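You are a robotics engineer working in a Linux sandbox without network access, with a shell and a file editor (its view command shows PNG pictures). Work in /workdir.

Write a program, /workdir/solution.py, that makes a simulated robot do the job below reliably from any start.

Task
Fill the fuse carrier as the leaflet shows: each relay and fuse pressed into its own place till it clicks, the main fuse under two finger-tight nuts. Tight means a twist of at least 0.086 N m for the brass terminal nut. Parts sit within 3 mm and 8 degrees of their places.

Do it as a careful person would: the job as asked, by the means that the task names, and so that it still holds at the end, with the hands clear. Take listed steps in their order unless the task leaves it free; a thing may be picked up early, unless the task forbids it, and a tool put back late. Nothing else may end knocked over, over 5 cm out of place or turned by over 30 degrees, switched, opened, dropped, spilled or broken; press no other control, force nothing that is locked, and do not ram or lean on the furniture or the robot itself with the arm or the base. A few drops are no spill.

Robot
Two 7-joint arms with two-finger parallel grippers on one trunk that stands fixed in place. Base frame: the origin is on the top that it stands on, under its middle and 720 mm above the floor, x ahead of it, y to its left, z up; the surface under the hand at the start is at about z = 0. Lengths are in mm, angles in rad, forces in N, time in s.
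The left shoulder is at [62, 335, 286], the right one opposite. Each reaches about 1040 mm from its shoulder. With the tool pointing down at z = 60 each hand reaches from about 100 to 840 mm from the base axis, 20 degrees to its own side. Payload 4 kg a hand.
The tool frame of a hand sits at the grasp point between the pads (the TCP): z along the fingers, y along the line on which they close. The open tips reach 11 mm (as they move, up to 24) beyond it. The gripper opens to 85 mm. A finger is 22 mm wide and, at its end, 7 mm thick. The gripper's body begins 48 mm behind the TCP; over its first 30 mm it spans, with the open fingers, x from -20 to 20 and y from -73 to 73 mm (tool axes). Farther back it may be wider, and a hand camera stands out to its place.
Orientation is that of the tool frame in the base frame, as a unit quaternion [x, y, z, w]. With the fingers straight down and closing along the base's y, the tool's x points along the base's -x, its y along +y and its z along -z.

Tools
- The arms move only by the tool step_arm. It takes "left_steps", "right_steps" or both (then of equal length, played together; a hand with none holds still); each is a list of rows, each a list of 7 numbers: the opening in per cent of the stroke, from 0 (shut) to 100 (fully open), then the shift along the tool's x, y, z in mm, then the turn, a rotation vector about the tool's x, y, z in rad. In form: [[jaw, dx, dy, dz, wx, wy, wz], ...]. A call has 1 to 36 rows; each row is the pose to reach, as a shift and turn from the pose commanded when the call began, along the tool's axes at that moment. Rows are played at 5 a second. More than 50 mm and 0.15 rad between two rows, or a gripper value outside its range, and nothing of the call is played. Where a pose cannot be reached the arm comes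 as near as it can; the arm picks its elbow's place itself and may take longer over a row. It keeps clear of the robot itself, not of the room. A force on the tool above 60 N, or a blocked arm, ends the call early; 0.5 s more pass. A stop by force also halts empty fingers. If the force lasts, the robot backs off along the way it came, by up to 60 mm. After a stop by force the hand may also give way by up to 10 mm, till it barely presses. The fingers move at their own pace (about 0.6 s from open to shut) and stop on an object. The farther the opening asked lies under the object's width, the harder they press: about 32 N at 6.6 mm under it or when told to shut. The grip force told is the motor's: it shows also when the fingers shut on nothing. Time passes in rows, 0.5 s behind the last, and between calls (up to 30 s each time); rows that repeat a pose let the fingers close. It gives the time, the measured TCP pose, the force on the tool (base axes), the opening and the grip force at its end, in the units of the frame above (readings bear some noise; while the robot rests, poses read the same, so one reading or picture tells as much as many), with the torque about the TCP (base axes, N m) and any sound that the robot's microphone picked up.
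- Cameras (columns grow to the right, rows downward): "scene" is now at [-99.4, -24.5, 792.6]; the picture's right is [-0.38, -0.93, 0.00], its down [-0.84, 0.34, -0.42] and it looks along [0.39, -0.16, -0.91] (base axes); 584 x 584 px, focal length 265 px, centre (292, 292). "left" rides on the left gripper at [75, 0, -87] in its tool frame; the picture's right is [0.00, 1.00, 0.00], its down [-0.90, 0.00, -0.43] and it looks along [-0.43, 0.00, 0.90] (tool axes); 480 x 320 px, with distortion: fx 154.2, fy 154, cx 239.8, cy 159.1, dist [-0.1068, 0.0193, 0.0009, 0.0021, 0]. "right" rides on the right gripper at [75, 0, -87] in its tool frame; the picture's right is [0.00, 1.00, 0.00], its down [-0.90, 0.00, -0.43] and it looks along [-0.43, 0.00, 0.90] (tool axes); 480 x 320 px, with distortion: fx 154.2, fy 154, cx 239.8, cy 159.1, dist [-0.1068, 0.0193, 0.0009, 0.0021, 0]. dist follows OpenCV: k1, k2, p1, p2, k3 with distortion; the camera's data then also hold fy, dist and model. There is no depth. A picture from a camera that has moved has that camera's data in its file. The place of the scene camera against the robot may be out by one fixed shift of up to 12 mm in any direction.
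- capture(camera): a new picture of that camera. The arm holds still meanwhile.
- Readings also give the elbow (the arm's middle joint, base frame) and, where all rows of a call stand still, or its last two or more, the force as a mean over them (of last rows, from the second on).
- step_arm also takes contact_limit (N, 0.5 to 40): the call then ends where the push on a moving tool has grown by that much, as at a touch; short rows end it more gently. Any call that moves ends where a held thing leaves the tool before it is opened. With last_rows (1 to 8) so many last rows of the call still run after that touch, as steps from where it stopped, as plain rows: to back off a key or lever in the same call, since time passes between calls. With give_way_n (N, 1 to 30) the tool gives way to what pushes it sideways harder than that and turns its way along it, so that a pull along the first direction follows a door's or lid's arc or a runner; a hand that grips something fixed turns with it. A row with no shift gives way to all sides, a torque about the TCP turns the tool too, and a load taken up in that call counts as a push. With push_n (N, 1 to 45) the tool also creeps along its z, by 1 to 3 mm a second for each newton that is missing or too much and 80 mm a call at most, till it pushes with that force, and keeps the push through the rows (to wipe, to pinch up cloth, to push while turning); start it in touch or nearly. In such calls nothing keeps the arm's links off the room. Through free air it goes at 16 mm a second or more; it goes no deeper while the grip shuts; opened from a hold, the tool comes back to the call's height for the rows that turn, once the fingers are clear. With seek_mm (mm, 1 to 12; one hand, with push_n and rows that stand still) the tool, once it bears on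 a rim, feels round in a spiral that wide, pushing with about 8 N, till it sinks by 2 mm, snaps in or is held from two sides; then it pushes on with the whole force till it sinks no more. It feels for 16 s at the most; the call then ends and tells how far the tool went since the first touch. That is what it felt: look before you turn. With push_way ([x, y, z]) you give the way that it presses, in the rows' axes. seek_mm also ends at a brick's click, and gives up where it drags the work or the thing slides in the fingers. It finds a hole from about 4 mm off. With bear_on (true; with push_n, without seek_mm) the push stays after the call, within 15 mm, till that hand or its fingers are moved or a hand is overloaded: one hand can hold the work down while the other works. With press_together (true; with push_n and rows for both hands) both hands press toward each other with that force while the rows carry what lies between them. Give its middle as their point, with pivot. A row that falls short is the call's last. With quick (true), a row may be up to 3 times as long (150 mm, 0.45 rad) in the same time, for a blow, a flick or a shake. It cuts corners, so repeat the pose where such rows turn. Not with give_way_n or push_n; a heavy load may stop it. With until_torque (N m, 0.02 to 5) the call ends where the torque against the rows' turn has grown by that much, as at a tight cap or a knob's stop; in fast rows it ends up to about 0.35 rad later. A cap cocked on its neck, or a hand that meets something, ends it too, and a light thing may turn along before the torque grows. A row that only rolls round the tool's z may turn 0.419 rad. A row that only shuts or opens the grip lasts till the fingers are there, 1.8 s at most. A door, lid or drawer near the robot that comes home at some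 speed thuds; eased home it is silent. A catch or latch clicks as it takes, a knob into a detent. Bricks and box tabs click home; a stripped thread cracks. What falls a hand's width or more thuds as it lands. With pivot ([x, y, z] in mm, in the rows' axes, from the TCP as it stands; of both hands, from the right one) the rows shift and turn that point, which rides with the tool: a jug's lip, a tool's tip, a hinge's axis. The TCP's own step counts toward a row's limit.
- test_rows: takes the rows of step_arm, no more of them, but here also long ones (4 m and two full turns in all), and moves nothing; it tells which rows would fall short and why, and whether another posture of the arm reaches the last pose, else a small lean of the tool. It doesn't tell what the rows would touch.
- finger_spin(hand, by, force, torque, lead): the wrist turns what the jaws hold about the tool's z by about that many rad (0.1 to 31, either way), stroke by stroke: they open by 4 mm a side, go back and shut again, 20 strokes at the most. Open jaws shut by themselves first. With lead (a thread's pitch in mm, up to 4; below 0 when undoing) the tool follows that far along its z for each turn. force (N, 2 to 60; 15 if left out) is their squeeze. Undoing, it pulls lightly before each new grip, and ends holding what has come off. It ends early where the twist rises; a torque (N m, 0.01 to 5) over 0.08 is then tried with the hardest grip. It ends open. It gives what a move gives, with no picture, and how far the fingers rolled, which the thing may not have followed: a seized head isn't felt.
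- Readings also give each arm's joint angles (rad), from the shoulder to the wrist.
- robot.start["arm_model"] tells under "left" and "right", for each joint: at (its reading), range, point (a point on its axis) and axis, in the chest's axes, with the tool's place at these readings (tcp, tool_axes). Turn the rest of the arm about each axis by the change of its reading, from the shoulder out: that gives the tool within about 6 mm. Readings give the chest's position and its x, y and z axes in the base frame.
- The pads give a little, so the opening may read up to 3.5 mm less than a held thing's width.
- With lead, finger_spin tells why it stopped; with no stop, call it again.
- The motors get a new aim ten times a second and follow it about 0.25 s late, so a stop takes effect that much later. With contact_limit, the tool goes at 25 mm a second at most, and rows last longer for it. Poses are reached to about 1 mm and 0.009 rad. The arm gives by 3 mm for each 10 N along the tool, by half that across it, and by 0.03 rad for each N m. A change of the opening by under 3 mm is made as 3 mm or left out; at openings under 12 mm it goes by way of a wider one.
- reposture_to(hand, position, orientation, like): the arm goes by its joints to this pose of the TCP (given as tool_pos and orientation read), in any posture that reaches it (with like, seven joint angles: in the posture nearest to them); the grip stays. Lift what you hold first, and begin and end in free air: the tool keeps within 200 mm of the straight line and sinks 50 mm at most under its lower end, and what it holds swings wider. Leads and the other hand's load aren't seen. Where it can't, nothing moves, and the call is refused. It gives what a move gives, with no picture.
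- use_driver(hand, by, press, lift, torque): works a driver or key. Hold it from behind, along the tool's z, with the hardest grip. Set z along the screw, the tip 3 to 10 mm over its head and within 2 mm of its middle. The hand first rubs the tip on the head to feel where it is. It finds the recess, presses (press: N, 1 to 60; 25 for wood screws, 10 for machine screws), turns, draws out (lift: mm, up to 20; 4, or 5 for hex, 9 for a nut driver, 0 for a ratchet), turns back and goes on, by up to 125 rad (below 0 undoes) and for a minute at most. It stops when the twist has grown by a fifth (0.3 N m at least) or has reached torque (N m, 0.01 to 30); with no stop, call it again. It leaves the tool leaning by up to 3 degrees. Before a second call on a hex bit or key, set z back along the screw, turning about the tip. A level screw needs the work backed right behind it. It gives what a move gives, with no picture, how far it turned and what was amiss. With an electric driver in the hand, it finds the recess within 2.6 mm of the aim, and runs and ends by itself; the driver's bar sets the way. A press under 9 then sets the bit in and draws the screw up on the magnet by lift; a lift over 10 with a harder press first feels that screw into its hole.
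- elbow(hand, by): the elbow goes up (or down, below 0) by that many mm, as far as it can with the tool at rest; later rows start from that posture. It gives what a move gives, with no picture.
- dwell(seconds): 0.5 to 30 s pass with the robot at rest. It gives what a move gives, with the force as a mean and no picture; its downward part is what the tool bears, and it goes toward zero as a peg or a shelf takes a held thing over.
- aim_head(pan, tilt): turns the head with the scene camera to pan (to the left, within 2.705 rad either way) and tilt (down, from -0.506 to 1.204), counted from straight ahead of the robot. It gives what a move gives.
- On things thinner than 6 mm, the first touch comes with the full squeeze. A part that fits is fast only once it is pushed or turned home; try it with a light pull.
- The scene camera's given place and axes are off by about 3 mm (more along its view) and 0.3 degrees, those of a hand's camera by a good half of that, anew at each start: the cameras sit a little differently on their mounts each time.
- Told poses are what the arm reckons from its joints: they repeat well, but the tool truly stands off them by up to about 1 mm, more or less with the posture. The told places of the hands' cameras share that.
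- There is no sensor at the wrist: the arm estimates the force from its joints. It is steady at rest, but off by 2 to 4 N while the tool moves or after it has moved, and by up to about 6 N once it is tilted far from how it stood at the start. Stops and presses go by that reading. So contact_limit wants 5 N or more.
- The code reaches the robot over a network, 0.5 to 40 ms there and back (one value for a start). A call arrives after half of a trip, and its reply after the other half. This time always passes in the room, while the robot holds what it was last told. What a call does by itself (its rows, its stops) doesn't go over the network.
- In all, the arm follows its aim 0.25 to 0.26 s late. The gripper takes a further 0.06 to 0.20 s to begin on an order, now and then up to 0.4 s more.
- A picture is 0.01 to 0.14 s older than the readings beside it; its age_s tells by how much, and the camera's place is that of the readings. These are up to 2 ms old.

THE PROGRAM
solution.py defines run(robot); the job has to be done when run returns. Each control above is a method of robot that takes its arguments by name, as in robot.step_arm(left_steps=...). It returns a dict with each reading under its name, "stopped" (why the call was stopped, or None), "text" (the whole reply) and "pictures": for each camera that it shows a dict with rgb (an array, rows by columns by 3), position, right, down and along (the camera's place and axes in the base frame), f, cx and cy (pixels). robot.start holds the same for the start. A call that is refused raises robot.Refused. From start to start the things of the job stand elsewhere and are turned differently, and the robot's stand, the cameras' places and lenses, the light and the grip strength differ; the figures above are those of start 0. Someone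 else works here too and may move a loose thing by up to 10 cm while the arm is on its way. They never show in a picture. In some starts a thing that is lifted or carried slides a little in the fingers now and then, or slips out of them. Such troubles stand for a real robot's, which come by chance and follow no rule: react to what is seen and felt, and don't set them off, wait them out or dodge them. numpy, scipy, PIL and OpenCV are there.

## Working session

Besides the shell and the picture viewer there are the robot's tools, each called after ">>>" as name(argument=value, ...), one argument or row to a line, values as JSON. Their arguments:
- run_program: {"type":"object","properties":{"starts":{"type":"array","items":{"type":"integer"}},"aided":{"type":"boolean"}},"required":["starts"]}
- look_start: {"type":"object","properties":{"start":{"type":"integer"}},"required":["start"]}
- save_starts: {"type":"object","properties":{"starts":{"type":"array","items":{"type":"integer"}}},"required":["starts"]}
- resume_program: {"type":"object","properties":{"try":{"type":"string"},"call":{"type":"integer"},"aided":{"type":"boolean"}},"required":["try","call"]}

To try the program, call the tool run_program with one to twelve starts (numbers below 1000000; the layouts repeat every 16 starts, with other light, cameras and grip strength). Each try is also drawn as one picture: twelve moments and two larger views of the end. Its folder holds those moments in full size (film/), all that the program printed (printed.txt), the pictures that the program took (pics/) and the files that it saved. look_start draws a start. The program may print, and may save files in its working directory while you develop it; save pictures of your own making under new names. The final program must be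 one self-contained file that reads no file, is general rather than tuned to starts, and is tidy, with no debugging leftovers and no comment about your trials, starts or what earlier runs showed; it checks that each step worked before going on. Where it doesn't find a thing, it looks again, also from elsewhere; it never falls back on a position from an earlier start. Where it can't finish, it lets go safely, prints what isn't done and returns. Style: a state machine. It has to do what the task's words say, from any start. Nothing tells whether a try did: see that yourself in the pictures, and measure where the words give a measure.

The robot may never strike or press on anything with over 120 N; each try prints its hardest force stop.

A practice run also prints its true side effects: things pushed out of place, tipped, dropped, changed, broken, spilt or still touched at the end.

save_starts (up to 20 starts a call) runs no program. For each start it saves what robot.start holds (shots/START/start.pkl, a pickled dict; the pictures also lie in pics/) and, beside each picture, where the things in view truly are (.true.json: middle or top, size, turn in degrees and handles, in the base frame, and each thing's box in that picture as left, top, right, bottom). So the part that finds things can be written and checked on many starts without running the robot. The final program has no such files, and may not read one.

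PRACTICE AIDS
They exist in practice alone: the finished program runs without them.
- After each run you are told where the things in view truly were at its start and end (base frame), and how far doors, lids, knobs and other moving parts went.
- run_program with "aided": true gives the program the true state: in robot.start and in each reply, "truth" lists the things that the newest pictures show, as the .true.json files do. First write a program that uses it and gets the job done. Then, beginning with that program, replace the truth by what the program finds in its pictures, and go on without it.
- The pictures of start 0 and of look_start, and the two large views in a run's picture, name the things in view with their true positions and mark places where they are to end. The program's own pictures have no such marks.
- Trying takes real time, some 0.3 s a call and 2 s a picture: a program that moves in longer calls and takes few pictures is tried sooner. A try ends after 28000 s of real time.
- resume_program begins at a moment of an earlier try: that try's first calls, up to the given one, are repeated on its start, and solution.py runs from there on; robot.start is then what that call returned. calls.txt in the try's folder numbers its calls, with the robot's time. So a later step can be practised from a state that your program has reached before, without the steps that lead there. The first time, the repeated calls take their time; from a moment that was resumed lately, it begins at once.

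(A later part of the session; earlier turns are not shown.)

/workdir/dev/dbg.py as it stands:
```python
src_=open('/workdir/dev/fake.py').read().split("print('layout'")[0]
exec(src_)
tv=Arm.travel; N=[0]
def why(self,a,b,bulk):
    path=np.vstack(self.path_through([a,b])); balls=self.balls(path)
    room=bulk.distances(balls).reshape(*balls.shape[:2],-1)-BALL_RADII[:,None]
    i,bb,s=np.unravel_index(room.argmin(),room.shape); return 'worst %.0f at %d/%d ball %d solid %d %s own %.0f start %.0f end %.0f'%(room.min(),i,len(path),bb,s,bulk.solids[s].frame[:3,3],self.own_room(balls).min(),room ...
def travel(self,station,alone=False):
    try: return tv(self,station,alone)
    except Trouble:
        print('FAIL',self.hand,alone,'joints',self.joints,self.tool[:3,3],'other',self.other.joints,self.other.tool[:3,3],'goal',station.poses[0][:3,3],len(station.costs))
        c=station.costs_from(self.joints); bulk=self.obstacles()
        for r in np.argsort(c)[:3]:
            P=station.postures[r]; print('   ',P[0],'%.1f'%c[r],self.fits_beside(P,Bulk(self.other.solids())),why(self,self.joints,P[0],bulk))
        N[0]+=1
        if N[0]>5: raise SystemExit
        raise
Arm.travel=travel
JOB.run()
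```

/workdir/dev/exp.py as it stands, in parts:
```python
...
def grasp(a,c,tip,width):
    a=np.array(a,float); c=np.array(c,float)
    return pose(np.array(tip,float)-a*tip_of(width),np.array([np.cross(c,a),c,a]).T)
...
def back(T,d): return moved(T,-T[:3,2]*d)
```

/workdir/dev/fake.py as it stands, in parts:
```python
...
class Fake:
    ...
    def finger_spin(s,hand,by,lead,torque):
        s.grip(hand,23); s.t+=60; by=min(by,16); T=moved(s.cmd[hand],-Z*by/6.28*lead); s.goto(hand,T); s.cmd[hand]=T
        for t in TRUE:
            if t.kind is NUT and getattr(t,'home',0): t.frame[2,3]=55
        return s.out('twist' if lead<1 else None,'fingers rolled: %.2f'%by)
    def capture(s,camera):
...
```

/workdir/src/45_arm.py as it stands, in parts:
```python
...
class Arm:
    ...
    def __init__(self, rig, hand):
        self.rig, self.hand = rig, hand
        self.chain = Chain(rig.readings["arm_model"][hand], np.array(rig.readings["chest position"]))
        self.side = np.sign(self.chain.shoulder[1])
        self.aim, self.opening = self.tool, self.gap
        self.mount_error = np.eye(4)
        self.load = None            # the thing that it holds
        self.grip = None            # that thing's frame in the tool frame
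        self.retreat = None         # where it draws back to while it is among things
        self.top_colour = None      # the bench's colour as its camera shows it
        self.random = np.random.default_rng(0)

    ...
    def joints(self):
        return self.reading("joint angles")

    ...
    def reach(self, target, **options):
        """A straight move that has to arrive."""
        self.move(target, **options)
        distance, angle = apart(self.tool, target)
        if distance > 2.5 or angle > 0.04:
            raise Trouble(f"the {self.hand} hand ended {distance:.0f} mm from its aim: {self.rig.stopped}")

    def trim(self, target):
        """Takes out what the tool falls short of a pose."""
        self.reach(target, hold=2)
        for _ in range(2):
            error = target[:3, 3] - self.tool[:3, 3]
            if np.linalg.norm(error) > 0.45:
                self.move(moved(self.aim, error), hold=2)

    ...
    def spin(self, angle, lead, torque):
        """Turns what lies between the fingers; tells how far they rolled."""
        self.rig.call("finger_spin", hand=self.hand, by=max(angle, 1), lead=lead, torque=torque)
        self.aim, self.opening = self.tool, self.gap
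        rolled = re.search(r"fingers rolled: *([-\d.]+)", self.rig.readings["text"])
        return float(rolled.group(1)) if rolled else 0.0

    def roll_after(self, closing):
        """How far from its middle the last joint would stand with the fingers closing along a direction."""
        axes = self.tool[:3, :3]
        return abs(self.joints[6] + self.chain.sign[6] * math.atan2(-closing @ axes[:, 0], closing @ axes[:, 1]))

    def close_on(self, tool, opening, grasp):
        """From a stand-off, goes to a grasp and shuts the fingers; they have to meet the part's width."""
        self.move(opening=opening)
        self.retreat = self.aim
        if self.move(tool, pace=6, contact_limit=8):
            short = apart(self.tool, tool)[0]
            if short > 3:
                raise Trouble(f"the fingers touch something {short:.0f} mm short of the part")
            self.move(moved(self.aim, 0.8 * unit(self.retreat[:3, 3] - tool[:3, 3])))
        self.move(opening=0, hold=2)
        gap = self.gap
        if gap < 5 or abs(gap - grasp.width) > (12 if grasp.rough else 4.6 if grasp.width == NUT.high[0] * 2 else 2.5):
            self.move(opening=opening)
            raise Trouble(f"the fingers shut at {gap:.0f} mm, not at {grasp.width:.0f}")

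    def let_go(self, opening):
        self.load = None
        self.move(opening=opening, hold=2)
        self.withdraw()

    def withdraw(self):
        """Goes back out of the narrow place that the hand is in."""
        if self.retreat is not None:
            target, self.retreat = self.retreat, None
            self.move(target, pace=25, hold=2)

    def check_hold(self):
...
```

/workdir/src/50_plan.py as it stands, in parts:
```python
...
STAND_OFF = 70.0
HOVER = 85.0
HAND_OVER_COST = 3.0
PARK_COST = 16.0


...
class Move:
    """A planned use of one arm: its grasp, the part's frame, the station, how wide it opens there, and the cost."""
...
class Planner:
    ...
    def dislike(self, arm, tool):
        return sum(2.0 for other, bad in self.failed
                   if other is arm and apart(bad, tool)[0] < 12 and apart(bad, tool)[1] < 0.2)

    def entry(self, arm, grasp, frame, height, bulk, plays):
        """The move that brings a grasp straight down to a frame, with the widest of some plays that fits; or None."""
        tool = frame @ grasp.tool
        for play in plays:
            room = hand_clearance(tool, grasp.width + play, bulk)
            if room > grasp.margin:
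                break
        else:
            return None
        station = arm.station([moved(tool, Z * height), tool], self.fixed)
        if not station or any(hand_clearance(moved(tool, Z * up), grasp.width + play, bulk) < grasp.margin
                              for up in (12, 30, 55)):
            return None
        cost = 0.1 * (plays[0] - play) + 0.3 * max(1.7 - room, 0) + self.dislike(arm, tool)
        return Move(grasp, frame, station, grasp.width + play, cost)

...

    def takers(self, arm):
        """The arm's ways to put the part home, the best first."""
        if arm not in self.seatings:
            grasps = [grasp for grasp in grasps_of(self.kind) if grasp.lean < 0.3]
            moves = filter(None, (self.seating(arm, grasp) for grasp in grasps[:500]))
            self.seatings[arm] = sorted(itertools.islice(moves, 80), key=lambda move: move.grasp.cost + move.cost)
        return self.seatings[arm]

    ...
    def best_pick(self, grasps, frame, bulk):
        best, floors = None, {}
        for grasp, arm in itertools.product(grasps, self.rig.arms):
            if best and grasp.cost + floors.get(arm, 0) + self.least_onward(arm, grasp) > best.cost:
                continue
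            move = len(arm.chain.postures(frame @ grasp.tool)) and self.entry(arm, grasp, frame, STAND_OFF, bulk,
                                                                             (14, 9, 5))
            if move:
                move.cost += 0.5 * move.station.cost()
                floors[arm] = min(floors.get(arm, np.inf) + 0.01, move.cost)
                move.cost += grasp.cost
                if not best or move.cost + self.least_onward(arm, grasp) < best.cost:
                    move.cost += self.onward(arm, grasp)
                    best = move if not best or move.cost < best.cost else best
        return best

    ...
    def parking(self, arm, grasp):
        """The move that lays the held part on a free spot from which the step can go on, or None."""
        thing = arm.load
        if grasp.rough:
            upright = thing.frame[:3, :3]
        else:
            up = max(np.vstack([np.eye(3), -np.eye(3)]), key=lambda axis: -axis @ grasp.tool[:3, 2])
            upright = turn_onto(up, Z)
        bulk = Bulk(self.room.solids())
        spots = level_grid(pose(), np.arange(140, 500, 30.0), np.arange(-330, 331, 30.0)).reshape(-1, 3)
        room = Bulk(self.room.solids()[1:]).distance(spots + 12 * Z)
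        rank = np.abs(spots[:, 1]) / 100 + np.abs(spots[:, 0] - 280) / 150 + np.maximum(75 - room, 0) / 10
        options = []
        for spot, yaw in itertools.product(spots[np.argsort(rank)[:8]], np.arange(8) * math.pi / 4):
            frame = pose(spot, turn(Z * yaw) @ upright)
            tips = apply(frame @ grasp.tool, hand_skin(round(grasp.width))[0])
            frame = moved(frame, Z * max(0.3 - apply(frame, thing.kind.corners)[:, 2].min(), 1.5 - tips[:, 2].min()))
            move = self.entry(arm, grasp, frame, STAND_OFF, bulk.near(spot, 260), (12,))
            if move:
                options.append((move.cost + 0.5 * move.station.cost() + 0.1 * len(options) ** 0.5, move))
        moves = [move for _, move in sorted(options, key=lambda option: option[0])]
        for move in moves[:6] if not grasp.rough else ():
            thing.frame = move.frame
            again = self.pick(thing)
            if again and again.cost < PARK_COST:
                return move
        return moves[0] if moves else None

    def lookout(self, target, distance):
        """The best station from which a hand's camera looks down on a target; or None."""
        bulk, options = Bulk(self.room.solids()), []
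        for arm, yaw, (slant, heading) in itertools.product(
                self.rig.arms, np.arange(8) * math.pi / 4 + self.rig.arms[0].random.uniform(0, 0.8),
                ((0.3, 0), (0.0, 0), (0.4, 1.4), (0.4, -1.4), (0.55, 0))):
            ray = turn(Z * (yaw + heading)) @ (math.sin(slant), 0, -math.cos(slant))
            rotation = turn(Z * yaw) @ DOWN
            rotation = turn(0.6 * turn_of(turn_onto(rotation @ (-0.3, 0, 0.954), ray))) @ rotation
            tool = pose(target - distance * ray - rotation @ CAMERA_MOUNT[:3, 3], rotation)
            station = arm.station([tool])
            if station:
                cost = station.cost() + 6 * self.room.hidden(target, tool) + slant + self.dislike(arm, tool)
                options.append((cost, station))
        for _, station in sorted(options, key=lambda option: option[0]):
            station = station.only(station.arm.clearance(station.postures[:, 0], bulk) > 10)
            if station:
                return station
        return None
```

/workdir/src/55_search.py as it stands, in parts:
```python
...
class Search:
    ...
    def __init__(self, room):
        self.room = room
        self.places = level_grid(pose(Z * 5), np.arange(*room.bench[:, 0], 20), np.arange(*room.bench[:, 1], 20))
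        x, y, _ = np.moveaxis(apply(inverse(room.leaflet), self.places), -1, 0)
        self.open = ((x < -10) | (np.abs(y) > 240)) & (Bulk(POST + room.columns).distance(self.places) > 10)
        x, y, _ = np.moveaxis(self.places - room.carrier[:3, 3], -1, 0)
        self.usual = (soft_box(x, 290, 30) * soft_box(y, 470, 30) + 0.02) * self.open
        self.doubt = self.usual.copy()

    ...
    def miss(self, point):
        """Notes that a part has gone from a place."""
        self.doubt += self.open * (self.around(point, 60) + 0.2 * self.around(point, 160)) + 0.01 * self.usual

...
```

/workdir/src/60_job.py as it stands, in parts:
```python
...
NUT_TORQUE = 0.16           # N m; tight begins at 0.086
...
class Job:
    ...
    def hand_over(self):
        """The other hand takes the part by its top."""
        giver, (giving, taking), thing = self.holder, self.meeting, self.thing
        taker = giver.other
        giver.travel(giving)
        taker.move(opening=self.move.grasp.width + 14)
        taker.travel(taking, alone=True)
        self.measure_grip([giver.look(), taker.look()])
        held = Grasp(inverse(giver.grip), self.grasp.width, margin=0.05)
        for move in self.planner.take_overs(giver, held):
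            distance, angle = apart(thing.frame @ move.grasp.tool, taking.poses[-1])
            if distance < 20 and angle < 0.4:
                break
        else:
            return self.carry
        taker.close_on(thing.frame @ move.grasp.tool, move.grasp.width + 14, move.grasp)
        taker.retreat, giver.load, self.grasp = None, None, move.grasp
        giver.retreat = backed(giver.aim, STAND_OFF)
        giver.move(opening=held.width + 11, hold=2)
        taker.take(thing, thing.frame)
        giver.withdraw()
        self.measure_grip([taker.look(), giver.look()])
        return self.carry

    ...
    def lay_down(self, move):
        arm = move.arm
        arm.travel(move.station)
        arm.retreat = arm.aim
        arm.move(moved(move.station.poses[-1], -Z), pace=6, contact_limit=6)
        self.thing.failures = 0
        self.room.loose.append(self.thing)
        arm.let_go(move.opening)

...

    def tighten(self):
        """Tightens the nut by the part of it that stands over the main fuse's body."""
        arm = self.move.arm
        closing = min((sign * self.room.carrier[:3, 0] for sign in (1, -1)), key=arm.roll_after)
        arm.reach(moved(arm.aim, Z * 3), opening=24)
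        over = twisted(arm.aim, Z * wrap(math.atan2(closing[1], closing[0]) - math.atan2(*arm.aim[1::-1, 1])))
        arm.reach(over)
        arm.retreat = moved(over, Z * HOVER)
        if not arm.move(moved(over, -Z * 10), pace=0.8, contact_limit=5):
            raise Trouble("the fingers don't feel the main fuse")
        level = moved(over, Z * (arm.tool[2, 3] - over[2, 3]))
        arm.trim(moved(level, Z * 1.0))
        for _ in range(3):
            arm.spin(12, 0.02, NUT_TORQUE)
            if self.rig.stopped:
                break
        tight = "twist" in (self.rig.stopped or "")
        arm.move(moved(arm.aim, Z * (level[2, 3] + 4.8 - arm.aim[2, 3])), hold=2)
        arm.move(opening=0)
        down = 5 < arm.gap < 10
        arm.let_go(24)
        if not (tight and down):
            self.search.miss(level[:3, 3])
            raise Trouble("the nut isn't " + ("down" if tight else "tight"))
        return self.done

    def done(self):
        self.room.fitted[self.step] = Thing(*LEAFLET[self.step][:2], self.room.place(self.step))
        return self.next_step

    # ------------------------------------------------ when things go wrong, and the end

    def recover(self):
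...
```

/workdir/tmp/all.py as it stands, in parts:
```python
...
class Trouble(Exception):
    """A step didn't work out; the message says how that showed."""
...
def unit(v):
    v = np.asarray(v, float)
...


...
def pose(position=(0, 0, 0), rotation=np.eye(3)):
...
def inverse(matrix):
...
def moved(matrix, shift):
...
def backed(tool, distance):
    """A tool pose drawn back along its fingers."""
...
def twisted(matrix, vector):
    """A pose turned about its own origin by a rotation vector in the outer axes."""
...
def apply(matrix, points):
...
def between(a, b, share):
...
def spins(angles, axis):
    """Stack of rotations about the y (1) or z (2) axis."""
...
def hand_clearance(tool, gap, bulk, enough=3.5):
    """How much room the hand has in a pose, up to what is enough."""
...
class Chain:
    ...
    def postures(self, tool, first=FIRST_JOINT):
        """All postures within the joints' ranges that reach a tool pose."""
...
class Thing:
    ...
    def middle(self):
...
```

```bash
cd /workdir; export OMP_NUM_THREADS=1; python3 - <<'E'
s=open('/workdir/src/50_plan.py').read()
a=s.index('    def entry(self'); b=s.index('    def takers(self')
s=s[:a]+'''    def entry(self, arm, grasp, frame, ways, bulk, plays):
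        """The move that brings a grasp down to a frame, or None.

        It takes the first of some ways in that the arm can go, each a list of offsets, and the widest play that fits.
        """
        tool = frame @ grasp.tool
        for play in plays:
            room = hand_clearance(tool, grasp.width + play, bulk)
            if room > grasp.margin:
                break
        else:
            return None
        stations = (arm.station([moved(tool, offset) for offset in way] + [tool], self.fixed) for way in ways)
        station = next(filter(None, stations), None)
        if not station or any(hand_clearance(above, grasp.width + play, bulk) < grasp.margin for above in
                              (moved(tool, Z * 12), moved(tool, Z * 30), between(tool, station.poses[0], 0.75))):
            return None
        cost = 0.1 * (plays[0] - play) + 0.3 * max(1.7 - room, 0) + self.dislike(arm, tool)
        return Move(grasp, frame, station, grasp.width + play, cost)

    def may_seat(self, grasp):
        if self.kind is NUT:
            return grasp.lean < 0.06 and np.linalg.norm(inverse(grasp.tool)[:2, 3]) < 3
        return grasp.lean < 0.5

    def seating(self, arm, grasp):
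        """The best move that puts the part home with a grasp, or None. A nut may be set on with a slight tilt."""
        if grasp.rough or not self.may_seat(grasp):
            return None
        if (arm, grasp) not in self.seatings:
            place, moves = self.room.place(self.step), []
            inward = (arm.chain.shoulder - place[:3, 3]) * (1, 1, 0)
            ways = [(Z * HOVER + shift * unit(inward), Z * OVER_RIM) for shift in (0, 35)]
            tilting = np.cross(Z, unit(inward)) * np.sign(np.linalg.norm(inward) - 450)
            for tilt in (0, 0.02, 0.035, 0.05, 0.07, 0.1) if self.kind is NUT else (0,):
                for k in range(self.kind.symmetry) if not moves else ():
                    frame = twisted(place @ pose(rotation=spins(k * 2 * math.pi / self.kind.symmetry, 2)), tilt * tilting)
                    move = self.entry(arm, grasp, frame, ways, self.round_place, (9, 6, 3.5))
                    if move:
                        move.cost += 4 * grasp.lean + (200 * tilt if self.kind is NUT else 0.8 * k)
                        move.cost += min(move.station.costs.min(), 4)
                        moves.append(move)
            self.seatings[arm, grasp] = min(moves, key=lambda move: move.cost, default=None)
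        return self.seatings[arm, grasp]

'''+s[b:]
s=s.replace("HOVER = 85.0\n","HOVER = 85.0\nOVER_RIM = 22.0\nSTRAIGHT_DOWN = [(Z * STAND_OFF,)]\n")
s=s.replace('''            move = len(arm.chain.postures(frame @ grasp.tool)) and self.entry(arm, grasp, frame, STAND_OFF, bulk,
                                                                             (14, 9, 5))
''','''            move = self.entry(arm, grasp, frame, STRAIGHT_DOWN, bulk, (14, 9, 5))
''').replace("self.entry(arm, grasp, frame, STAND_OFF, bulk.near","self.entry(arm, grasp, frame, STRAIGHT_DOWN, bulk.near")
s=s.replace('''            station = arm.station([tool])
            if station:
                cost''','''            station = min(tool[0, 3], apply(tool, -Z * arm.chain.hand)[0]) > 50 and arm.station([tool])
            if station:
                cost''')
open('/workdir/src/50_plan.py','w').write(s)

s=open('/workdir/src/45_arm.py').read()
s=s.replace("self.retreat = None         # where it draws back to while it is among things","self.retreat = []           # the poses by which it draws back while it is among things")
s=s.replace('''        if self.retreat is not None:
            target, self.retreat = self.retreat, None
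            self.move(target, pace=25, hold=2)
''','''        while self.retreat:
            self.move(self.retreat.pop(0), pace=25)
''')
s=s.replace("self.retreat = self.aim\n","self.retreat = [self.aim]\n").replace("self.retreat[:3, 3] - tool","self.retreat[0][:3, 3] - tool")
a=s.index('    def roll_after'); b=s.index('    def close_on')
s=s[:a]+'''    def rolled_to(self, line):
        """The aim, rolled about the fingers so that they close along a line, with the last joint near its middle."""
        roll = math.atan2(-line @ self.aim[:3, 0], line @ self.aim[:3, 1])
        roll = min(roll + math.pi * np.arange(-2, 3), key=lambda roll: abs(self.joints[6] + self.chain.sign[6] * roll))
        return [self.aim @ pose(rotation=spins(roll * share, 2)) for share in (0.5, 1)]

'''+s[b:]
open('/workdir/src/45_arm.py','w').write(s)

s=open('/workdir/src/55_search.py').read()
s=s.replace("np.arange(*room.bench[:, 0], 20)","np.arange(0, room.bench[1, 0], 20)")
open('/workdir/src/55_search.py','w').write(s)

s=open('/workdir/src/60_job.py').read()
s=s.replace("taker.retreat, giver.load, self.grasp = None, None, move.grasp","taker.retreat, giver.load, self.grasp = [], None, move.grasp")
s=s.replace("giver.retreat = backed(giver.aim, STAND_OFF)","giver.retreat = [backed(giver.aim, STAND_OFF)]")
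s=s.replace('''        arm.retreat = arm.aim
        arm.move(moved(move''','''        arm.retreat = [arm.aim]
        arm.move(moved(move''')
s=s.replace('''        arm.retreat = arm.aim
        arm.trim(moved(goal, Z * (self.thing.kind.entry + 4)))''','''        arm.retreat = [moved(goal, Z * OVER_RIM), arm.aim]
        arm.trim(moved(goal, Z * (self.thing.kind.entry + 5)))''')
a=s.index('    def tighten'); b=s.index('    def done(self')
s=s[:a]+'''    def tighten(self):
        """Tightens the nut by the part of it that stands over the main fuse's body, whose height is felt first.

        It counts as tight where the twist rises at once, while a finger is over that body and can't hit its side.
        """
        arm, along = self.move.arm, self.room.carrier[:3, 0]
        arm.reach(moved(arm.aim, Z * 2), opening=24)
        for tool in arm.rolled_to(along):
            arm.reach(tool)
        above = arm.aim
        arm.retreat = [pose(back[:3, 3], above[:3, :3]) for back in arm.retreat]
        if not arm.move(moved(above, -Z * 12), pace=0.8, contact_limit=5):
            raise Trouble("the fingers don't feel the main fuse")
        level, tight = moved(above, Z * (arm.tool[2, 3] - above[2, 3])), False
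        for lift in (0.9, 0.9, 0.9, 1.3, 1.3, 1.7):
            arm.trim(moved(level, Z * lift))
            tight = arm.spin(12, 0.02, NUT_TORQUE) < 0.5 and "twist" in (self.rig.stopped or "")
            arm.reach(moved(arm.aim, Z * 3), opening=24)
            for tool in arm.rolled_to(along):
                arm.reach(tool)
            if tight:
                break
        arm.reach(moved(level, Z * 4.8), hold=2)
        arm.move(opening=0)
        down = 5 < arm.gap < 10
        arm.let_go(24)
        if not (tight and down):
            self.search.miss(level[:3, 3])
            raise Trouble("the nut isn't " + ("down" if tight else "tight"))
        return self.done

'''+s[b:]
open('/workdir/src/60_job.py','w').write(s)
s=open('/workdir/dev/fake.py').read()
s=s.replace("'fingers rolled: %.2f'%by","'fingers rolled: %.2f'%(by if lead>1 else 0)")
open('/workdir/dev/fake.py','w').write(s)
E
(timeout 550 python3 dev/dbg.py 4 -v > tmp/f4.txt 2>&1;  timeout 550 python3 dev/dbg.py 5 > tmp/f5.txt 2>&1) & (timeout 550 python3 dev/dbg.py 1 > tmp/f1.txt 2>&1; timeout 550 python3 dev/dbg.py 7 > tmp/f7.txt 2>&1); wait; cut -c1-220 tmp/f[4517].txt
```

```text
  !! left step hand-room 0.0 step 1 at [193.9 -30.5  85.9]
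  !! left step hand-room 0.0 step 2 at [244.9 -30.5  85.7]
FAIL left False joints [-1.5 -0.6 -2.7  1.5  2.6 -1.2 -0.1] [  89.5 -170.8  189.5] other [ 0.5 -0.2  0.5  2.   0.   1.3 -1.6] [ 285.5 -335.4  302.3] goal [  26.6 -221.8   98. ] 21
    [ 1.3  0.9 -0.8  1.5  0.8  1.   1.7] 3.5 False worst -41 at 96/112 ball 16 solid 28 [  30.6 -347.1  496.1] own 260 start 31 end 8
    [ 1.1  1.1 -1.2  1.5  1.1  1.3  1.6] 3.5 False worst -41 at 93/107 ball 16 solid 28 [  30.6 -347.1  496.1] own 260 start 31 end 8
    [ 1.4  0.8 -0.5  1.5  0.5  0.9  1.9] 3.7 False worst -41 at 100/117 ball 16 solid 28 [  30.6 -347.1  496.1] own 260 start 31 end 8
green blade fuse for (-35, 81): the left arm finds no free way
FAIL left False joints [-1.7 -0.7 -2.9  1.7  2.5 -0.8  0.2] [  96.8 -203.7   83. ] other [ 0.5 -0.2  0.5  2.   0.   1.3 -1.6] [ 285.5 -335.4  302.3] goal [  26.6 -220.4   97. ] 21
    [ 1.3  0.9 -0.7  1.5  0.8  1.   1.8] 3.6 True worst -41 at 18/116 ball 15 solid 28 [  30.6 -347.1  496.1] own 318 start 23 end 10
    [ 1.1  1.  -1.1  1.5  1.1  1.2  1.6] 3.6 True worst -41 at 16/111 ball 15 solid 28 [  30.6 -347.1  496.1] own 295 start 23 end 10
    [ 1.4  0.8 -0.5  1.5  0.5  0.9  2. ] 3.7 True worst -41 at 20/121 ball 15 solid 28 [  30.6 -347.1  496.1] own 319 start 23 end 10
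green blade fuse for (-35, 81): the left arm finds no free way
FAIL left False joints [-1.5 -0.6 -2.9  1.9  2.5 -0.5 -0.4] [  70.7 -173.4   82. ] other [ 0.5 -0.2  0.5  2.   0.   1.3 -1.6] [ 285.5 -335.4  302.3] goal [  26.8 -220.6   97.1] 21
    [ 1.3  0.9 -0.8  1.5  0.8  1.   1.8] 3.5 False worst -41 at 97/114 ball 16 solid 28 [  30.6 -347.1  496.1] own 317 start 22 end 9
    [ 1.1  1.1 -1.1  1.5  1.1  1.2  1.6] 3.5 False worst -41 at 95/110 ball 16 solid 28 [  30.6 -347.1  496.1] own 293 start 22 end 9
    [ 1.4  0.8 -0.5  1.5  0.5  0.9  1.9] 3.6 False worst -41 at 100/119 ball 16 solid 28 [  30.6 -347.1  496.1] own 320 start 22 end 9
green blade fuse for (-35, 81): the left arm finds no free way
FAIL left False joints [-1.5 -0.7 -2.7  1.8  2.4 -0.7  0.1] [  86.3 -186.4   82.1] other [ 0.5 -0.2  0.5  2.   0.   1.3 -1.6] [ 285.5 -335.4  302.3] goal [  25.6 -220.4   96.8] 21
    [ 1.3  0.9 -0.8  1.5  0.8  1.   1.8] 3.4 False worst -41 at 95/112 ball 16 solid 28 [  30.6 -347.1  496.1] own 317 start 22 end 10
    [ 1.1  1.1 -1.1  1.5  1.1  1.3  1.6] 3.5 False worst -41 at 92/107 ball 16 solid 28 [  30.6 -347.1  496.1] own 292 start 22 end 10
    [ 1.4  0.8 -0.5  1.5  0.5  0.9  1.9] 3.6 False worst -41 at 99/117 ball 16 solid 28 [  30.6 -347.1  496.1] own 322 start 22 end 10
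green blade fuse for (-35, 81): the left arm finds no free way
FAIL left False joints [-1.5 -0.7 -2.8  1.8  2.4 -0.6  0. ] [  83.2 -184.    81.8] other [ 0.5 -0.2  0.5  2.   0.   1.3 -1.6] [ 285.5 -335.4  302.3] goal [  26.6 -220.3   96.9] 21
    [ 1.3  0.9 -0.8  1.5  0.8  1.   1.8] 3.5 False worst -41 at 95/112 ball 16 solid 28 [  30.6 -347.1  496.1] own 317 start 22 end 10
    [ 1.1  1.1 -1.1  1.5  1.1  1.3  1.6] 3.5 False worst -41 at 92/107 ball 16 solid 28 [  30.6 -347.1  496.1] own 293 start 22 end 10
    [ 1.4  0.8 -0.5  1.5  0.5  0.9  1.9] 3.6 False worst -41 at 99/117 ball 16 solid 28 [  30.6 -347.1  496.1] own 323 start 22 end 10
green blade fuse for (-35, 81): the left arm finds no free way
FAIL left False joints [-1.7 -0.7 -2.9  1.7  2.5 -0.7  0.1] [  91.7 -193.3   81.9] other [ 0.5 -0.2  0.5  2.   0.   1.3 -1.6] [ 285.5 -335.4  302.3] goal [  27.8 -220.6   97. ] 21
    [ 1.3  0.9 -0.7  1.5  0.8  1.   1.8] 3.6 False worst -41 at 99/116 ball 16 solid 28 [  30.6 -347.1  496.1] own 318 start 22 end 9
    [ 1.1  1.  -1.1  1.5  1.1  1.2  1.6] 3.6 False worst -41 at 97/112 ball 16 solid 28 [  30.6 -347.1  496.1] own 295 start 22 end 9
    [ 1.4  0.8 -0.5  1.5  0.5  0.9  2. ] 3.7 False worst -41 at 103/121 ball 16 solid 28 [  30.6 -347.1  496.1] own 322 start 22 end 9
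  None looking round survey calibrate sim 50 cpu 0.8
  0 red main fuse for (0, -108) find find find inspect pick carry(r) line_up sim 46 cpu 3.5
  !! left step hand-room 0.0 step 1 at [ 251.4 -366.    86.2]
  1 brass nut for (-25, -108) find inspect pick carry(l) line_up sim 231 cpu 2.1
  !! right step hand-room 0.0 step 2 at [ 301.3 -366.5   85.5]
  2 brass nut for (25, -108) find find inspect pick carry(r) line_up sim 235 cpu 1.4
  3 black relay for (40, 76) find inspect pick carry(r) hand_over carry(l) line_up sim 74 cpu 2.3
  4 grey relay for (40, 31) find inspect pick carry(r) hand_over carry(l) line_up sim 78 cpu 1.9
  5 black relay for (40, -14) find find find find find find inspect pick carry(r) hand_over carry(l) line_up sim 106 cpu 3.6
  6 blue relay for (40, -59) find inspect pick carry(l) hand_over carry(r) line_up sim 76 cpu 2.0
  7 pink cartridge fuse for (45, 119) find inspect pick carry(l) hand_over carry(r) line_up sim 67 cpu 4.9
FAIL left False joints [ 0.1  1.1 -0.1  1.4 -0.4  1.9  2.4] [309.3 164.4 147.4] other [-0.5  0.3 -0.5  1.9  0.2  1.1 -0.3] [ 421.4 -364.4  200.1] goal [  64.1 -237.2   97.6] 34
    [ 1.1  0.8 -0.2  1.7 -0.9  0.7  2.1] 1.4 False worst -1 at 35/36 ball 20 solid 9 [  60.  -330.   167.9] own 146 start 31 end -1
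    [ 1.3  0.8  0.1  1.7 -1.1  0.8  2.2] 1.4 False worst -1 at 39/40 ball 20 solid 9 [  60.  -330.   167.9] own 146 start 31 end -1
    [ 1.   0.8 -0.4  1.7 -0.7  0.6  1.9] 1.4 False worst -1 at 34/35 ball 20 solid 9 [  60.  -330.   167.9] own 146 start 31 end -1
green cartridge fuse for (0, 119): the left arm finds no free way
  8 green cartridge fuse for (0, 119) find inspect pick recover find inspect pick carry(r) hand_over carry(l) line_up sim 95 cpu 6.1
  9 yellow cartridge fuse for (-45, 119) find inspect pick carry(r) hand_over carry(l) line_up sim 74 cpu 8.4
green blade fuse for (-35, 81): no hand gets near enough to look
FAIL left True joints [ 0.7  0.8 -0.9  1.5 -2.5 -1.2 -0.2] [ 231.  -140.2  153.8] other [-0.3  0.9 -0.7  2.2 -1.7  0.8  2.6] [403.2  29.9 179.2] goal [445.9  70.2 244.7] 8
    [ 0.1  0.7 -0.4  1.2 -0.2  1.6  2.8] 5.3 True worst -48 at 10/57 ball 12 solid 30 [ 398.4 -209.7  249.8] own 203 start 31 end 16
    [ 0.4  0.7  0.2  1.2  2.7 -1.7 -0.1] 6.2 True worst -60 at 7/57 ball 12 solid 31 [ 417.2 -124.9  256.5] own 185 start 31 end 16
    [ 0.6  0.7  0.5  1.2  2.5 -1.8 -0. ] 6.2 True worst -60 at 6/58 ball 12 solid 31 [ 417.2 -124.9  256.5] own 171 start 31 end 16
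green blade fuse for (-35, 81): the left arm finds no free way
FAIL right False joints [-0.3  0.9 -0.7  2.2 -1.7  0.8  2.6] [403.2  29.9 179.2] other [ 0.7  0.8 -0.9  1.5 -2.5 -1.2 -0.2] [ 231.  -140.2  153.8] goal [400.  230.5 101.2] 1
    [ 0.8  1.   0.   2.  -2.6  1.1  2.5] 1.6 False worst -62 at 34/35 ball 4 solid 29 [257.   -2.3 525.6] own 276 start 41 end -62
green blade fuse for (-35, 81): the right arm finds no free way
  10 green blade fuse for (-35, 81) find inspect recover find inspect pick carry(r) hand_over recover carry(r) hand_over recover carry(r) hand_over carry(l) line_up sim 74 cpu 6.1
  11 yellow blade fuse for (-35, 58) find inspect pick carry(r) park inspect pick carry(r) hand_over carry(l) line_up sim 122 cpu 11.7
  12 red blade fuse for (-35, 35) find inspect pick carry(r) hand_over carry(l) line_up sim 78 cpu 4.6
  13 orange blade fuse for (-35, 12) find inspect pick carry(r) hand_over carry(l) line_up sim 63 cpu 4.4
  14 yellow blade fuse for (-35, -11) find inspect pick carry(r) hand_over carry(l) line_up sim 69 cpu 4.6
  15 blue blade fuse for (-35, -34) find inspect pick carry(l) park inspect pick carry(r) hand_over carry(l) line_up sim 109 cpu 6.2
green blade fuse for (-35, -57): no hand gets near enough to look
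green blade fuse for (-35, -57): no hand gets near enough to look
green blade fuse for (-35, -57): no hand gets near enough to look
FAIL left False joints [ 0.6  1.1 -0.8  0.9 -2.6 -1.2 -1.3] [ 476.7 -227.2  106.6] other [-0.7  1.  -0.   0.8  0.2  1.2 -0.9] [ 576.1 -807.2  115.6] goal [607.1 172.5 115.6] 17
    [ 0.   0.8 -0.3  1.3  0.1  1.   1.4] 2.8 True worst -41 at 9/60 ball 15 solid 24 [ 611.3 -159.6  129.2] own 304 start 41 end 13
    [ 0.1  0.8 -0.1  1.3 -0.2  1.   1.6] 3.0 True worst -41 at 9/60 ball 15 solid 24 [ 611.3 -159.6  129.2] own 304 start 41 end 36
    [ 0.3  0.8  0.2  1.3 -0.4  1.   1.7] 3.1 True worst -41 at 41/60 ball 12 solid 24 [ 611.3 -159.6  129.2] own 304 start 41 end 49
green blade fuse for (-35, -57): the left arm finds no free way
FAIL right False joints [-0.7  1.  -0.   0.8  0.2  1.2 -0.9] [ 576.1 -807.2  115.6] other [ 0.6  1.1 -0.8  0.9 -2.6 -1.2 -1.3] [ 476.7 -227.2  106.6] goal [177.5 217.2 115.6] 28
    [ 0.8  0.9 -0.9  1.6  0.8  0.9 -0.4] 1.6 False worst -60 at 23/51 ball 12 solid 24 [ 611.3 -159.6  129.2] own 302 start 22 end -33
    [ 1.   0.8 -0.6  1.6  0.5  0.8 -0.2] 1.7 False worst -60 at 22/50 ball 12 solid 24 [ 611.3 -159.6  129.2] own 302 start 22 end -33
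    [ 0.7  1.2 -1.4  1.6  1.3  1.3 -0.7] 1.7 False worst -60 at 18/56 ball 12 solid 26 [ 677.  -161.1  115. ] own 284 start 22 end -33
green blade fuse for (-35, -57): the right arm finds no free way
green blade fuse for (-35, -57): no hand gets near enough to look
FAIL right False joints [-0.7  1.  -0.2  0.9 -0.   1.1 -0.3] [ 671.7 -700.1  106.6] other [ 0.5  1.  -0.9  0.9 -2.6 -1.3 -0.8] [ 438.2 -198.7  195.8] goal [299.4 326.5 106.6] 29
    [ 0.8  1.1 -0.8  1.   0.7  1.1 -0.8] 1.8 False worst -60 at 22/39 ball 12 solid 24 [ 611.3 -159.6  129.2] own 317 start 14 end -48
    [ 1.   1.  -0.4  1.   0.2  1.  -0.6] 1.8 False worst -60 at 10/33 ball 12 solid 1 [1245.    0. 1000.] own 317 start 14 end -48
    [ 1.1  1.  -0.1  1.  -0.1  1.  -0.4] 1.9 False worst -60 at 10/33 ball 12 solid 1 [1245.    0. 1000.] own 317 start 14 end -48
FAIL left False joints [ 1.2  0.7 -0.4  1.8  0.4  0.8 -0.5] [  95.  -125.7   98.5] other [ 0.2 -0.1  1.1  2.  -0.1  1.1  0.4] [ 276.6 -564.5  300.6] goal [ 241.3 -329.7  162. ] 12
    [ 1.4  1.1  0.4  0.6 -0.4  1.5  2. ] 7.1 False worst 3 at 47/48 ball 13 solid 28 [  36.4 -337.2  497.4] own 249 start 38 end 3
    [ 1.5  1.2  1.2  0.6  2.1 -1.7 -1. ] 7.1 False worst -32 at 44/72 ball 16 solid 40 [ 288.5 -537.6  343. ] own 225 start 38 end 3
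    [ 1.5  1.2  1.2  0.6 -1.   1.7  2.1] 7.2 False worst -21 at 21/64 ball 21 solid 10 [ 276. -256.   24.] own 225 start 38 end 3
brass nut for (-25, -108): the left arm finds no free way
FAIL left False joints [ 1.2  0.7 -0.4  1.8  0.4  0.8 -0.5] [  95.  -125.7   98.5] other [ 0.2 -0.1  1.1  2.  -0.1  1.1  0.4] [ 276.6 -564.5  300.6] goal [ 241.3 -329.7  162. ] 12
    [ 1.4  1.1  0.4  0.6 -0.4  1.5  2. ] 7.1 False worst 3 at 47/48 ball 13 solid 28 [  36.4 -337.2  497.4] own 249 start 38 end 3
    [ 1.5  1.2  1.2  0.6  2.1 -1.7 -1. ] 7.1 False worst -32 at 44/72 ball 16 solid 40 [ 288.5 -537.6  343. ] own 225 start 38 end 3
    [ 1.5  1.2  1.2  0.6 -1.   1.7  2.1] 7.2 False worst -21 at 21/64 ball 21 solid 10 [ 276. -256.   24.] own 225 start 38 end 3
brass nut for (-25, -108): the left arm finds no free way
FAIL left False joints [ 1.2  0.7 -0.4  1.8  0.4  0.8 -0.5] [  95.  -125.7   98.5] other [ 0.2 -0.1  1.1  2.  -0.1  1.1  0.4] [ 276.6 -564.5  300.6] goal [ 241.3 -329.7  162. ] 12
    [ 1.4  1.1  0.4  0.6 -0.4  1.5  2. ] 7.1 False worst 3 at 47/48 ball 13 solid 28 [  36.4 -337.2  497.4] own 249 start 38 end 3
    [ 1.5  1.2  1.2  0.6  2.1 -1.7 -1. ] 7.1 False worst -32 at 44/72 ball 16 solid 40 [ 288.5 -537.6  343. ] own 225 start 38 end 3
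    [ 1.5  1.2  1.2  0.6 -1.   1.7  2.1] 7.2 False worst -21 at 21/64 ball 21 solid 10 [ 276. -256.   24.] own 225 start 38 end 3
brass nut for (-25, -108): the left arm finds no free way
FAIL left False joints [ 1.2  0.7 -0.4  1.8  0.4  0.8 -0.5] [  95.  -125.7   98.5] other [ 0.2 -0.1  1.1  2.  -0.1  1.1  0.4] [ 276.6 -564.5  300.6] goal [ 241.3 -329.7  162. ] 12
    [ 1.4  1.1  0.4  0.6 -0.4  1.5  2. ] 7.1 False worst 3 at 47/48 ball 13 solid 28 [  36.4 -337.2  497.4] own 249 start 38 end 3
    [ 1.5  1.2  1.2  0.6  2.1 -1.7 -1. ] 7.1 False worst -32 at 44/72 ball 16 solid 40 [ 288.5 -537.6  343. ] own 225 start 38 end 3
    [ 1.5  1.2  1.2  0.6 -1.   1.7  2.1] 7.2 False worst -21 at 21/64 ball 21 solid 10 [ 276. -256.   24.] own 225 start 38 end 3
brass nut for (-25, -108): the left arm finds no free way
FAIL left False joints [ 1.2  0.7 -0.4  1.8  0.4  0.8 -0.5] [  95.  -125.7   98.5] other [ 0.2 -0.1  1.1  2.  -0.1  1.1  0.4] [ 276.6 -564.5  300.6] goal [ 241.3 -329.7  162. ] 12
    [ 1.4  1.1  0.4  0.6 -0.4  1.5  2. ] 7.1 False worst 3 at 47/48 ball 13 solid 28 [  36.4 -337.2  497.4] own 249 start 38 end 3
    [ 1.5  1.2  1.2  0.6  2.1 -1.7 -1. ] 7.1 False worst -32 at 44/72 ball 16 solid 40 [ 288.5 -537.6  343. ] own 225 start 38 end 3
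    [ 1.5  1.2  1.2  0.6 -1.   1.7  2.1] 7.2 False worst -21 at 21/64 ball 21 solid 10 [ 276. -256.   24.] own 225 start 38 end 3
brass nut for (-25, -108): the left arm finds no free way
FAIL left False joints [ 1.2  0.7 -0.4  1.8  0.4  0.8 -0.5] [  95.  -125.7   98.5] other [ 0.2 -0.1  1.1  2.  -0.1  1.1  0.4] [ 276.6 -564.5  300.6] goal [ 241.3 -329.7  162. ] 12
    [ 1.4  1.1  0.4  0.6 -0.4  1.5  2. ] 7.1 False worst 3 at 47/48 ball 13 solid 28 [  36.4 -337.2  497.4] own 249 start 38 end 3
    [ 1.5  1.2  1.2  0.6  2.1 -1.7 -1. ] 7.1 False worst -32 at 44/72 ball 16 solid 40 [ 288.5 -537.6  343. ] own 225 start 38 end 3
    [ 1.5  1.2  1.2  0.6 -1.   1.7  2.1] 7.2 False worst -21 at 21/64 ball 21 solid 10 [ 276. -256.   24.] own 225 start 38 end 3
FAIL left False joints [ 1.9  0.5  1.2  2.4 -0.8  0.7 -1.6] [200.3 120.2  97.9] other [ 0.3 -0.6  1.   1.5 -0.1  1.6 -0.7] [ 220.6 -541.2  494.9] goal [ 196.6 -322.5  162. ] 21
    [ 1.5  1.   0.6  0.7 -0.5  1.5 -1.2] 2.6 False worst -0 at 47/48 ball 14 solid 28 [ -49.7 -368.4  464.2] own 192 start 37 end -0
    [ 1.4  1.   0.1  0.7 -0.1  1.4 -1.3] 2.7 False worst -0 at 56/57 ball 14 solid 28 [ -49.7 -368.4  464.2] own 192 start 37 end -0
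    [ 1.3  1.  -0.4  0.7  0.3  1.5 -1.5] 2.8 False worst -12 at 32/67 ball 21 solid 10 [ 222. -215.   24.] own 192 start 37 end -0
brass nut for (-25, -108): the left arm finds no free way
FAIL left False joints [ 1.9  0.5  1.2  2.4 -0.8  0.7 -1.6] [200.3 120.2  97.9] other [ 0.3 -0.6  1.   1.5 -0.1  1.6 -0.7] [ 220.6 -541.2  494.9] goal [ 196.6 -322.5  162. ] 21
    [ 1.5  1.   0.6  0.7 -0.5  1.5 -1.2] 2.6 False worst -0 at 47/48 ball 14 solid 28 [ -49.7 -368.4  464.2] own 192 start 37 end -0
    [ 1.4  1.   0.1  0.7 -0.1  1.4 -1.3] 2.7 False worst -0 at 56/57 ball 14 solid 28 [ -49.7 -368.4  464.2] own 192 start 37 end -0
    [ 1.3  1.  -0.4  0.7  0.3  1.5 -1.5] 2.8 False worst -12 at 32/67 ball 21 solid 10 [ 222. -215.   24.] own 192 start 37 end -0
brass nut for (-25, -108): the left arm finds no free way
FAIL left False joints [ 1.9  0.5  1.2  2.4 -0.8  0.7 -1.6] [200.3 120.2  97.9] other [ 0.3 -0.6  1.   1.5 -0.1  1.6 -0.7] [ 220.6 -541.2  494.9] goal [ 196.6 -322.5  162. ] 21
    [ 1.5  1.   0.6  0.7 -0.5  1.5 -1.2] 2.6 False worst -0 at 47/48 ball 14 solid 28 [ -49.7 -368.4  464.2] own 192 start 37 end -0
    [ 1.4  1.   0.1  0.7 -0.1  1.4 -1.3] 2.7 False worst -0 at 56/57 ball 14 solid 28 [ -49.7 -368.4  464.2] own 192 start 37 end -0
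    [ 1.3  1.  -0.4  0.7  0.3  1.5 -1.5] 2.8 False worst -12 at 32/67 ball 21 solid 10 [ 222. -215.   24.] own 192 start 37 end -0
brass nut for (-25, -108): the left arm finds no free way
FAIL left False joints [ 1.9  0.5  1.2  2.4 -0.8  0.7 -1.6] [200.3 120.2  97.9] other [ 0.3 -0.6  1.   1.5 -0.1  1.6 -0.7] [ 220.6 -541.2  494.9] goal [ 196.6 -322.5  162. ] 21
    [ 1.5  1.   0.6  0.7 -0.5  1.5 -1.2] 2.6 False worst -0 at 47/48 ball 14 solid 28 [ -49.7 -368.4  464.2] own 192 start 37 end -0
    [ 1.4  1.   0.1  0.7 -0.1  1.4 -1.3] 2.7 False worst -0 at 56/57 ball 14 solid 28 [ -49.7 -368.4  464.2] own 192 start 37 end -0
    [ 1.3  1.  -0.4  0.7  0.3  1.5 -1.5] 2.8 False worst -12 at 32/67 ball 21 solid 10 [ 222. -215.   24.] own 192 start 37 end -0
brass nut for (-25, -108): the left arm finds no free way
FAIL left False joints [ 1.9  0.5  1.2  2.4 -0.8  0.7 -1.6] [200.3 120.2  97.9] other [ 0.3 -0.6  1.   1.5 -0.1  1.6 -0.7] [ 220.6 -541.2  494.9] goal [ 196.6 -322.5  162. ] 21
    [ 1.5  1.   0.6  0.7 -0.5  1.5 -1.2] 2.6 False worst -0 at 47/48 ball 14 solid 28 [ -49.7 -368.4  464.2] own 192 start 37 end -0
    [ 1.4  1.   0.1  0.7 -0.1  1.4 -1.3] 2.7 False worst -0 at 56/57 ball 14 solid 28 [ -49.7 -368.4  464.2] own 192 start 37 end -0
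    [ 1.3  1.  -0.4  0.7  0.3  1.5 -1.5] 2.8 False worst -12 at 32/67 ball 21 solid 10 [ 222. -215.   24.] own 192 start 37 end -0
brass nut for (-25, -108): the left arm finds no free way
FAIL left False joints [ 1.9  0.5  1.2  2.4 -0.8  0.7 -1.6] [200.3 120.2  97.9] other [ 0.3 -0.6  1.   1.5 -0.1  1.6 -0.7] [ 220.6 -541.2  494.9] goal [ 196.6 -322.5  162. ] 21
    [ 1.5  1.   0.6  0.7 -0.5  1.5 -1.2] 2.6 False worst -0 at 47/48 ball 14 solid 28 [ -49.7 -368.4  464.2] own 192 start 37 end -0
    [ 1.4  1.   0.1  0.7 -0.1  1.4 -1.3] 2.7 False worst -0 at 56/57 ball 14 solid 28 [ -49.7 -368.4  464.2] own 192 start 37 end -0
    [ 1.3  1.  -0.4  0.7  0.3  1.5 -1.5] 2.8 False worst -12 at 32/67 ball 21 solid 10 [ 222. -215.   24.] own 192 start 37 end -0
```

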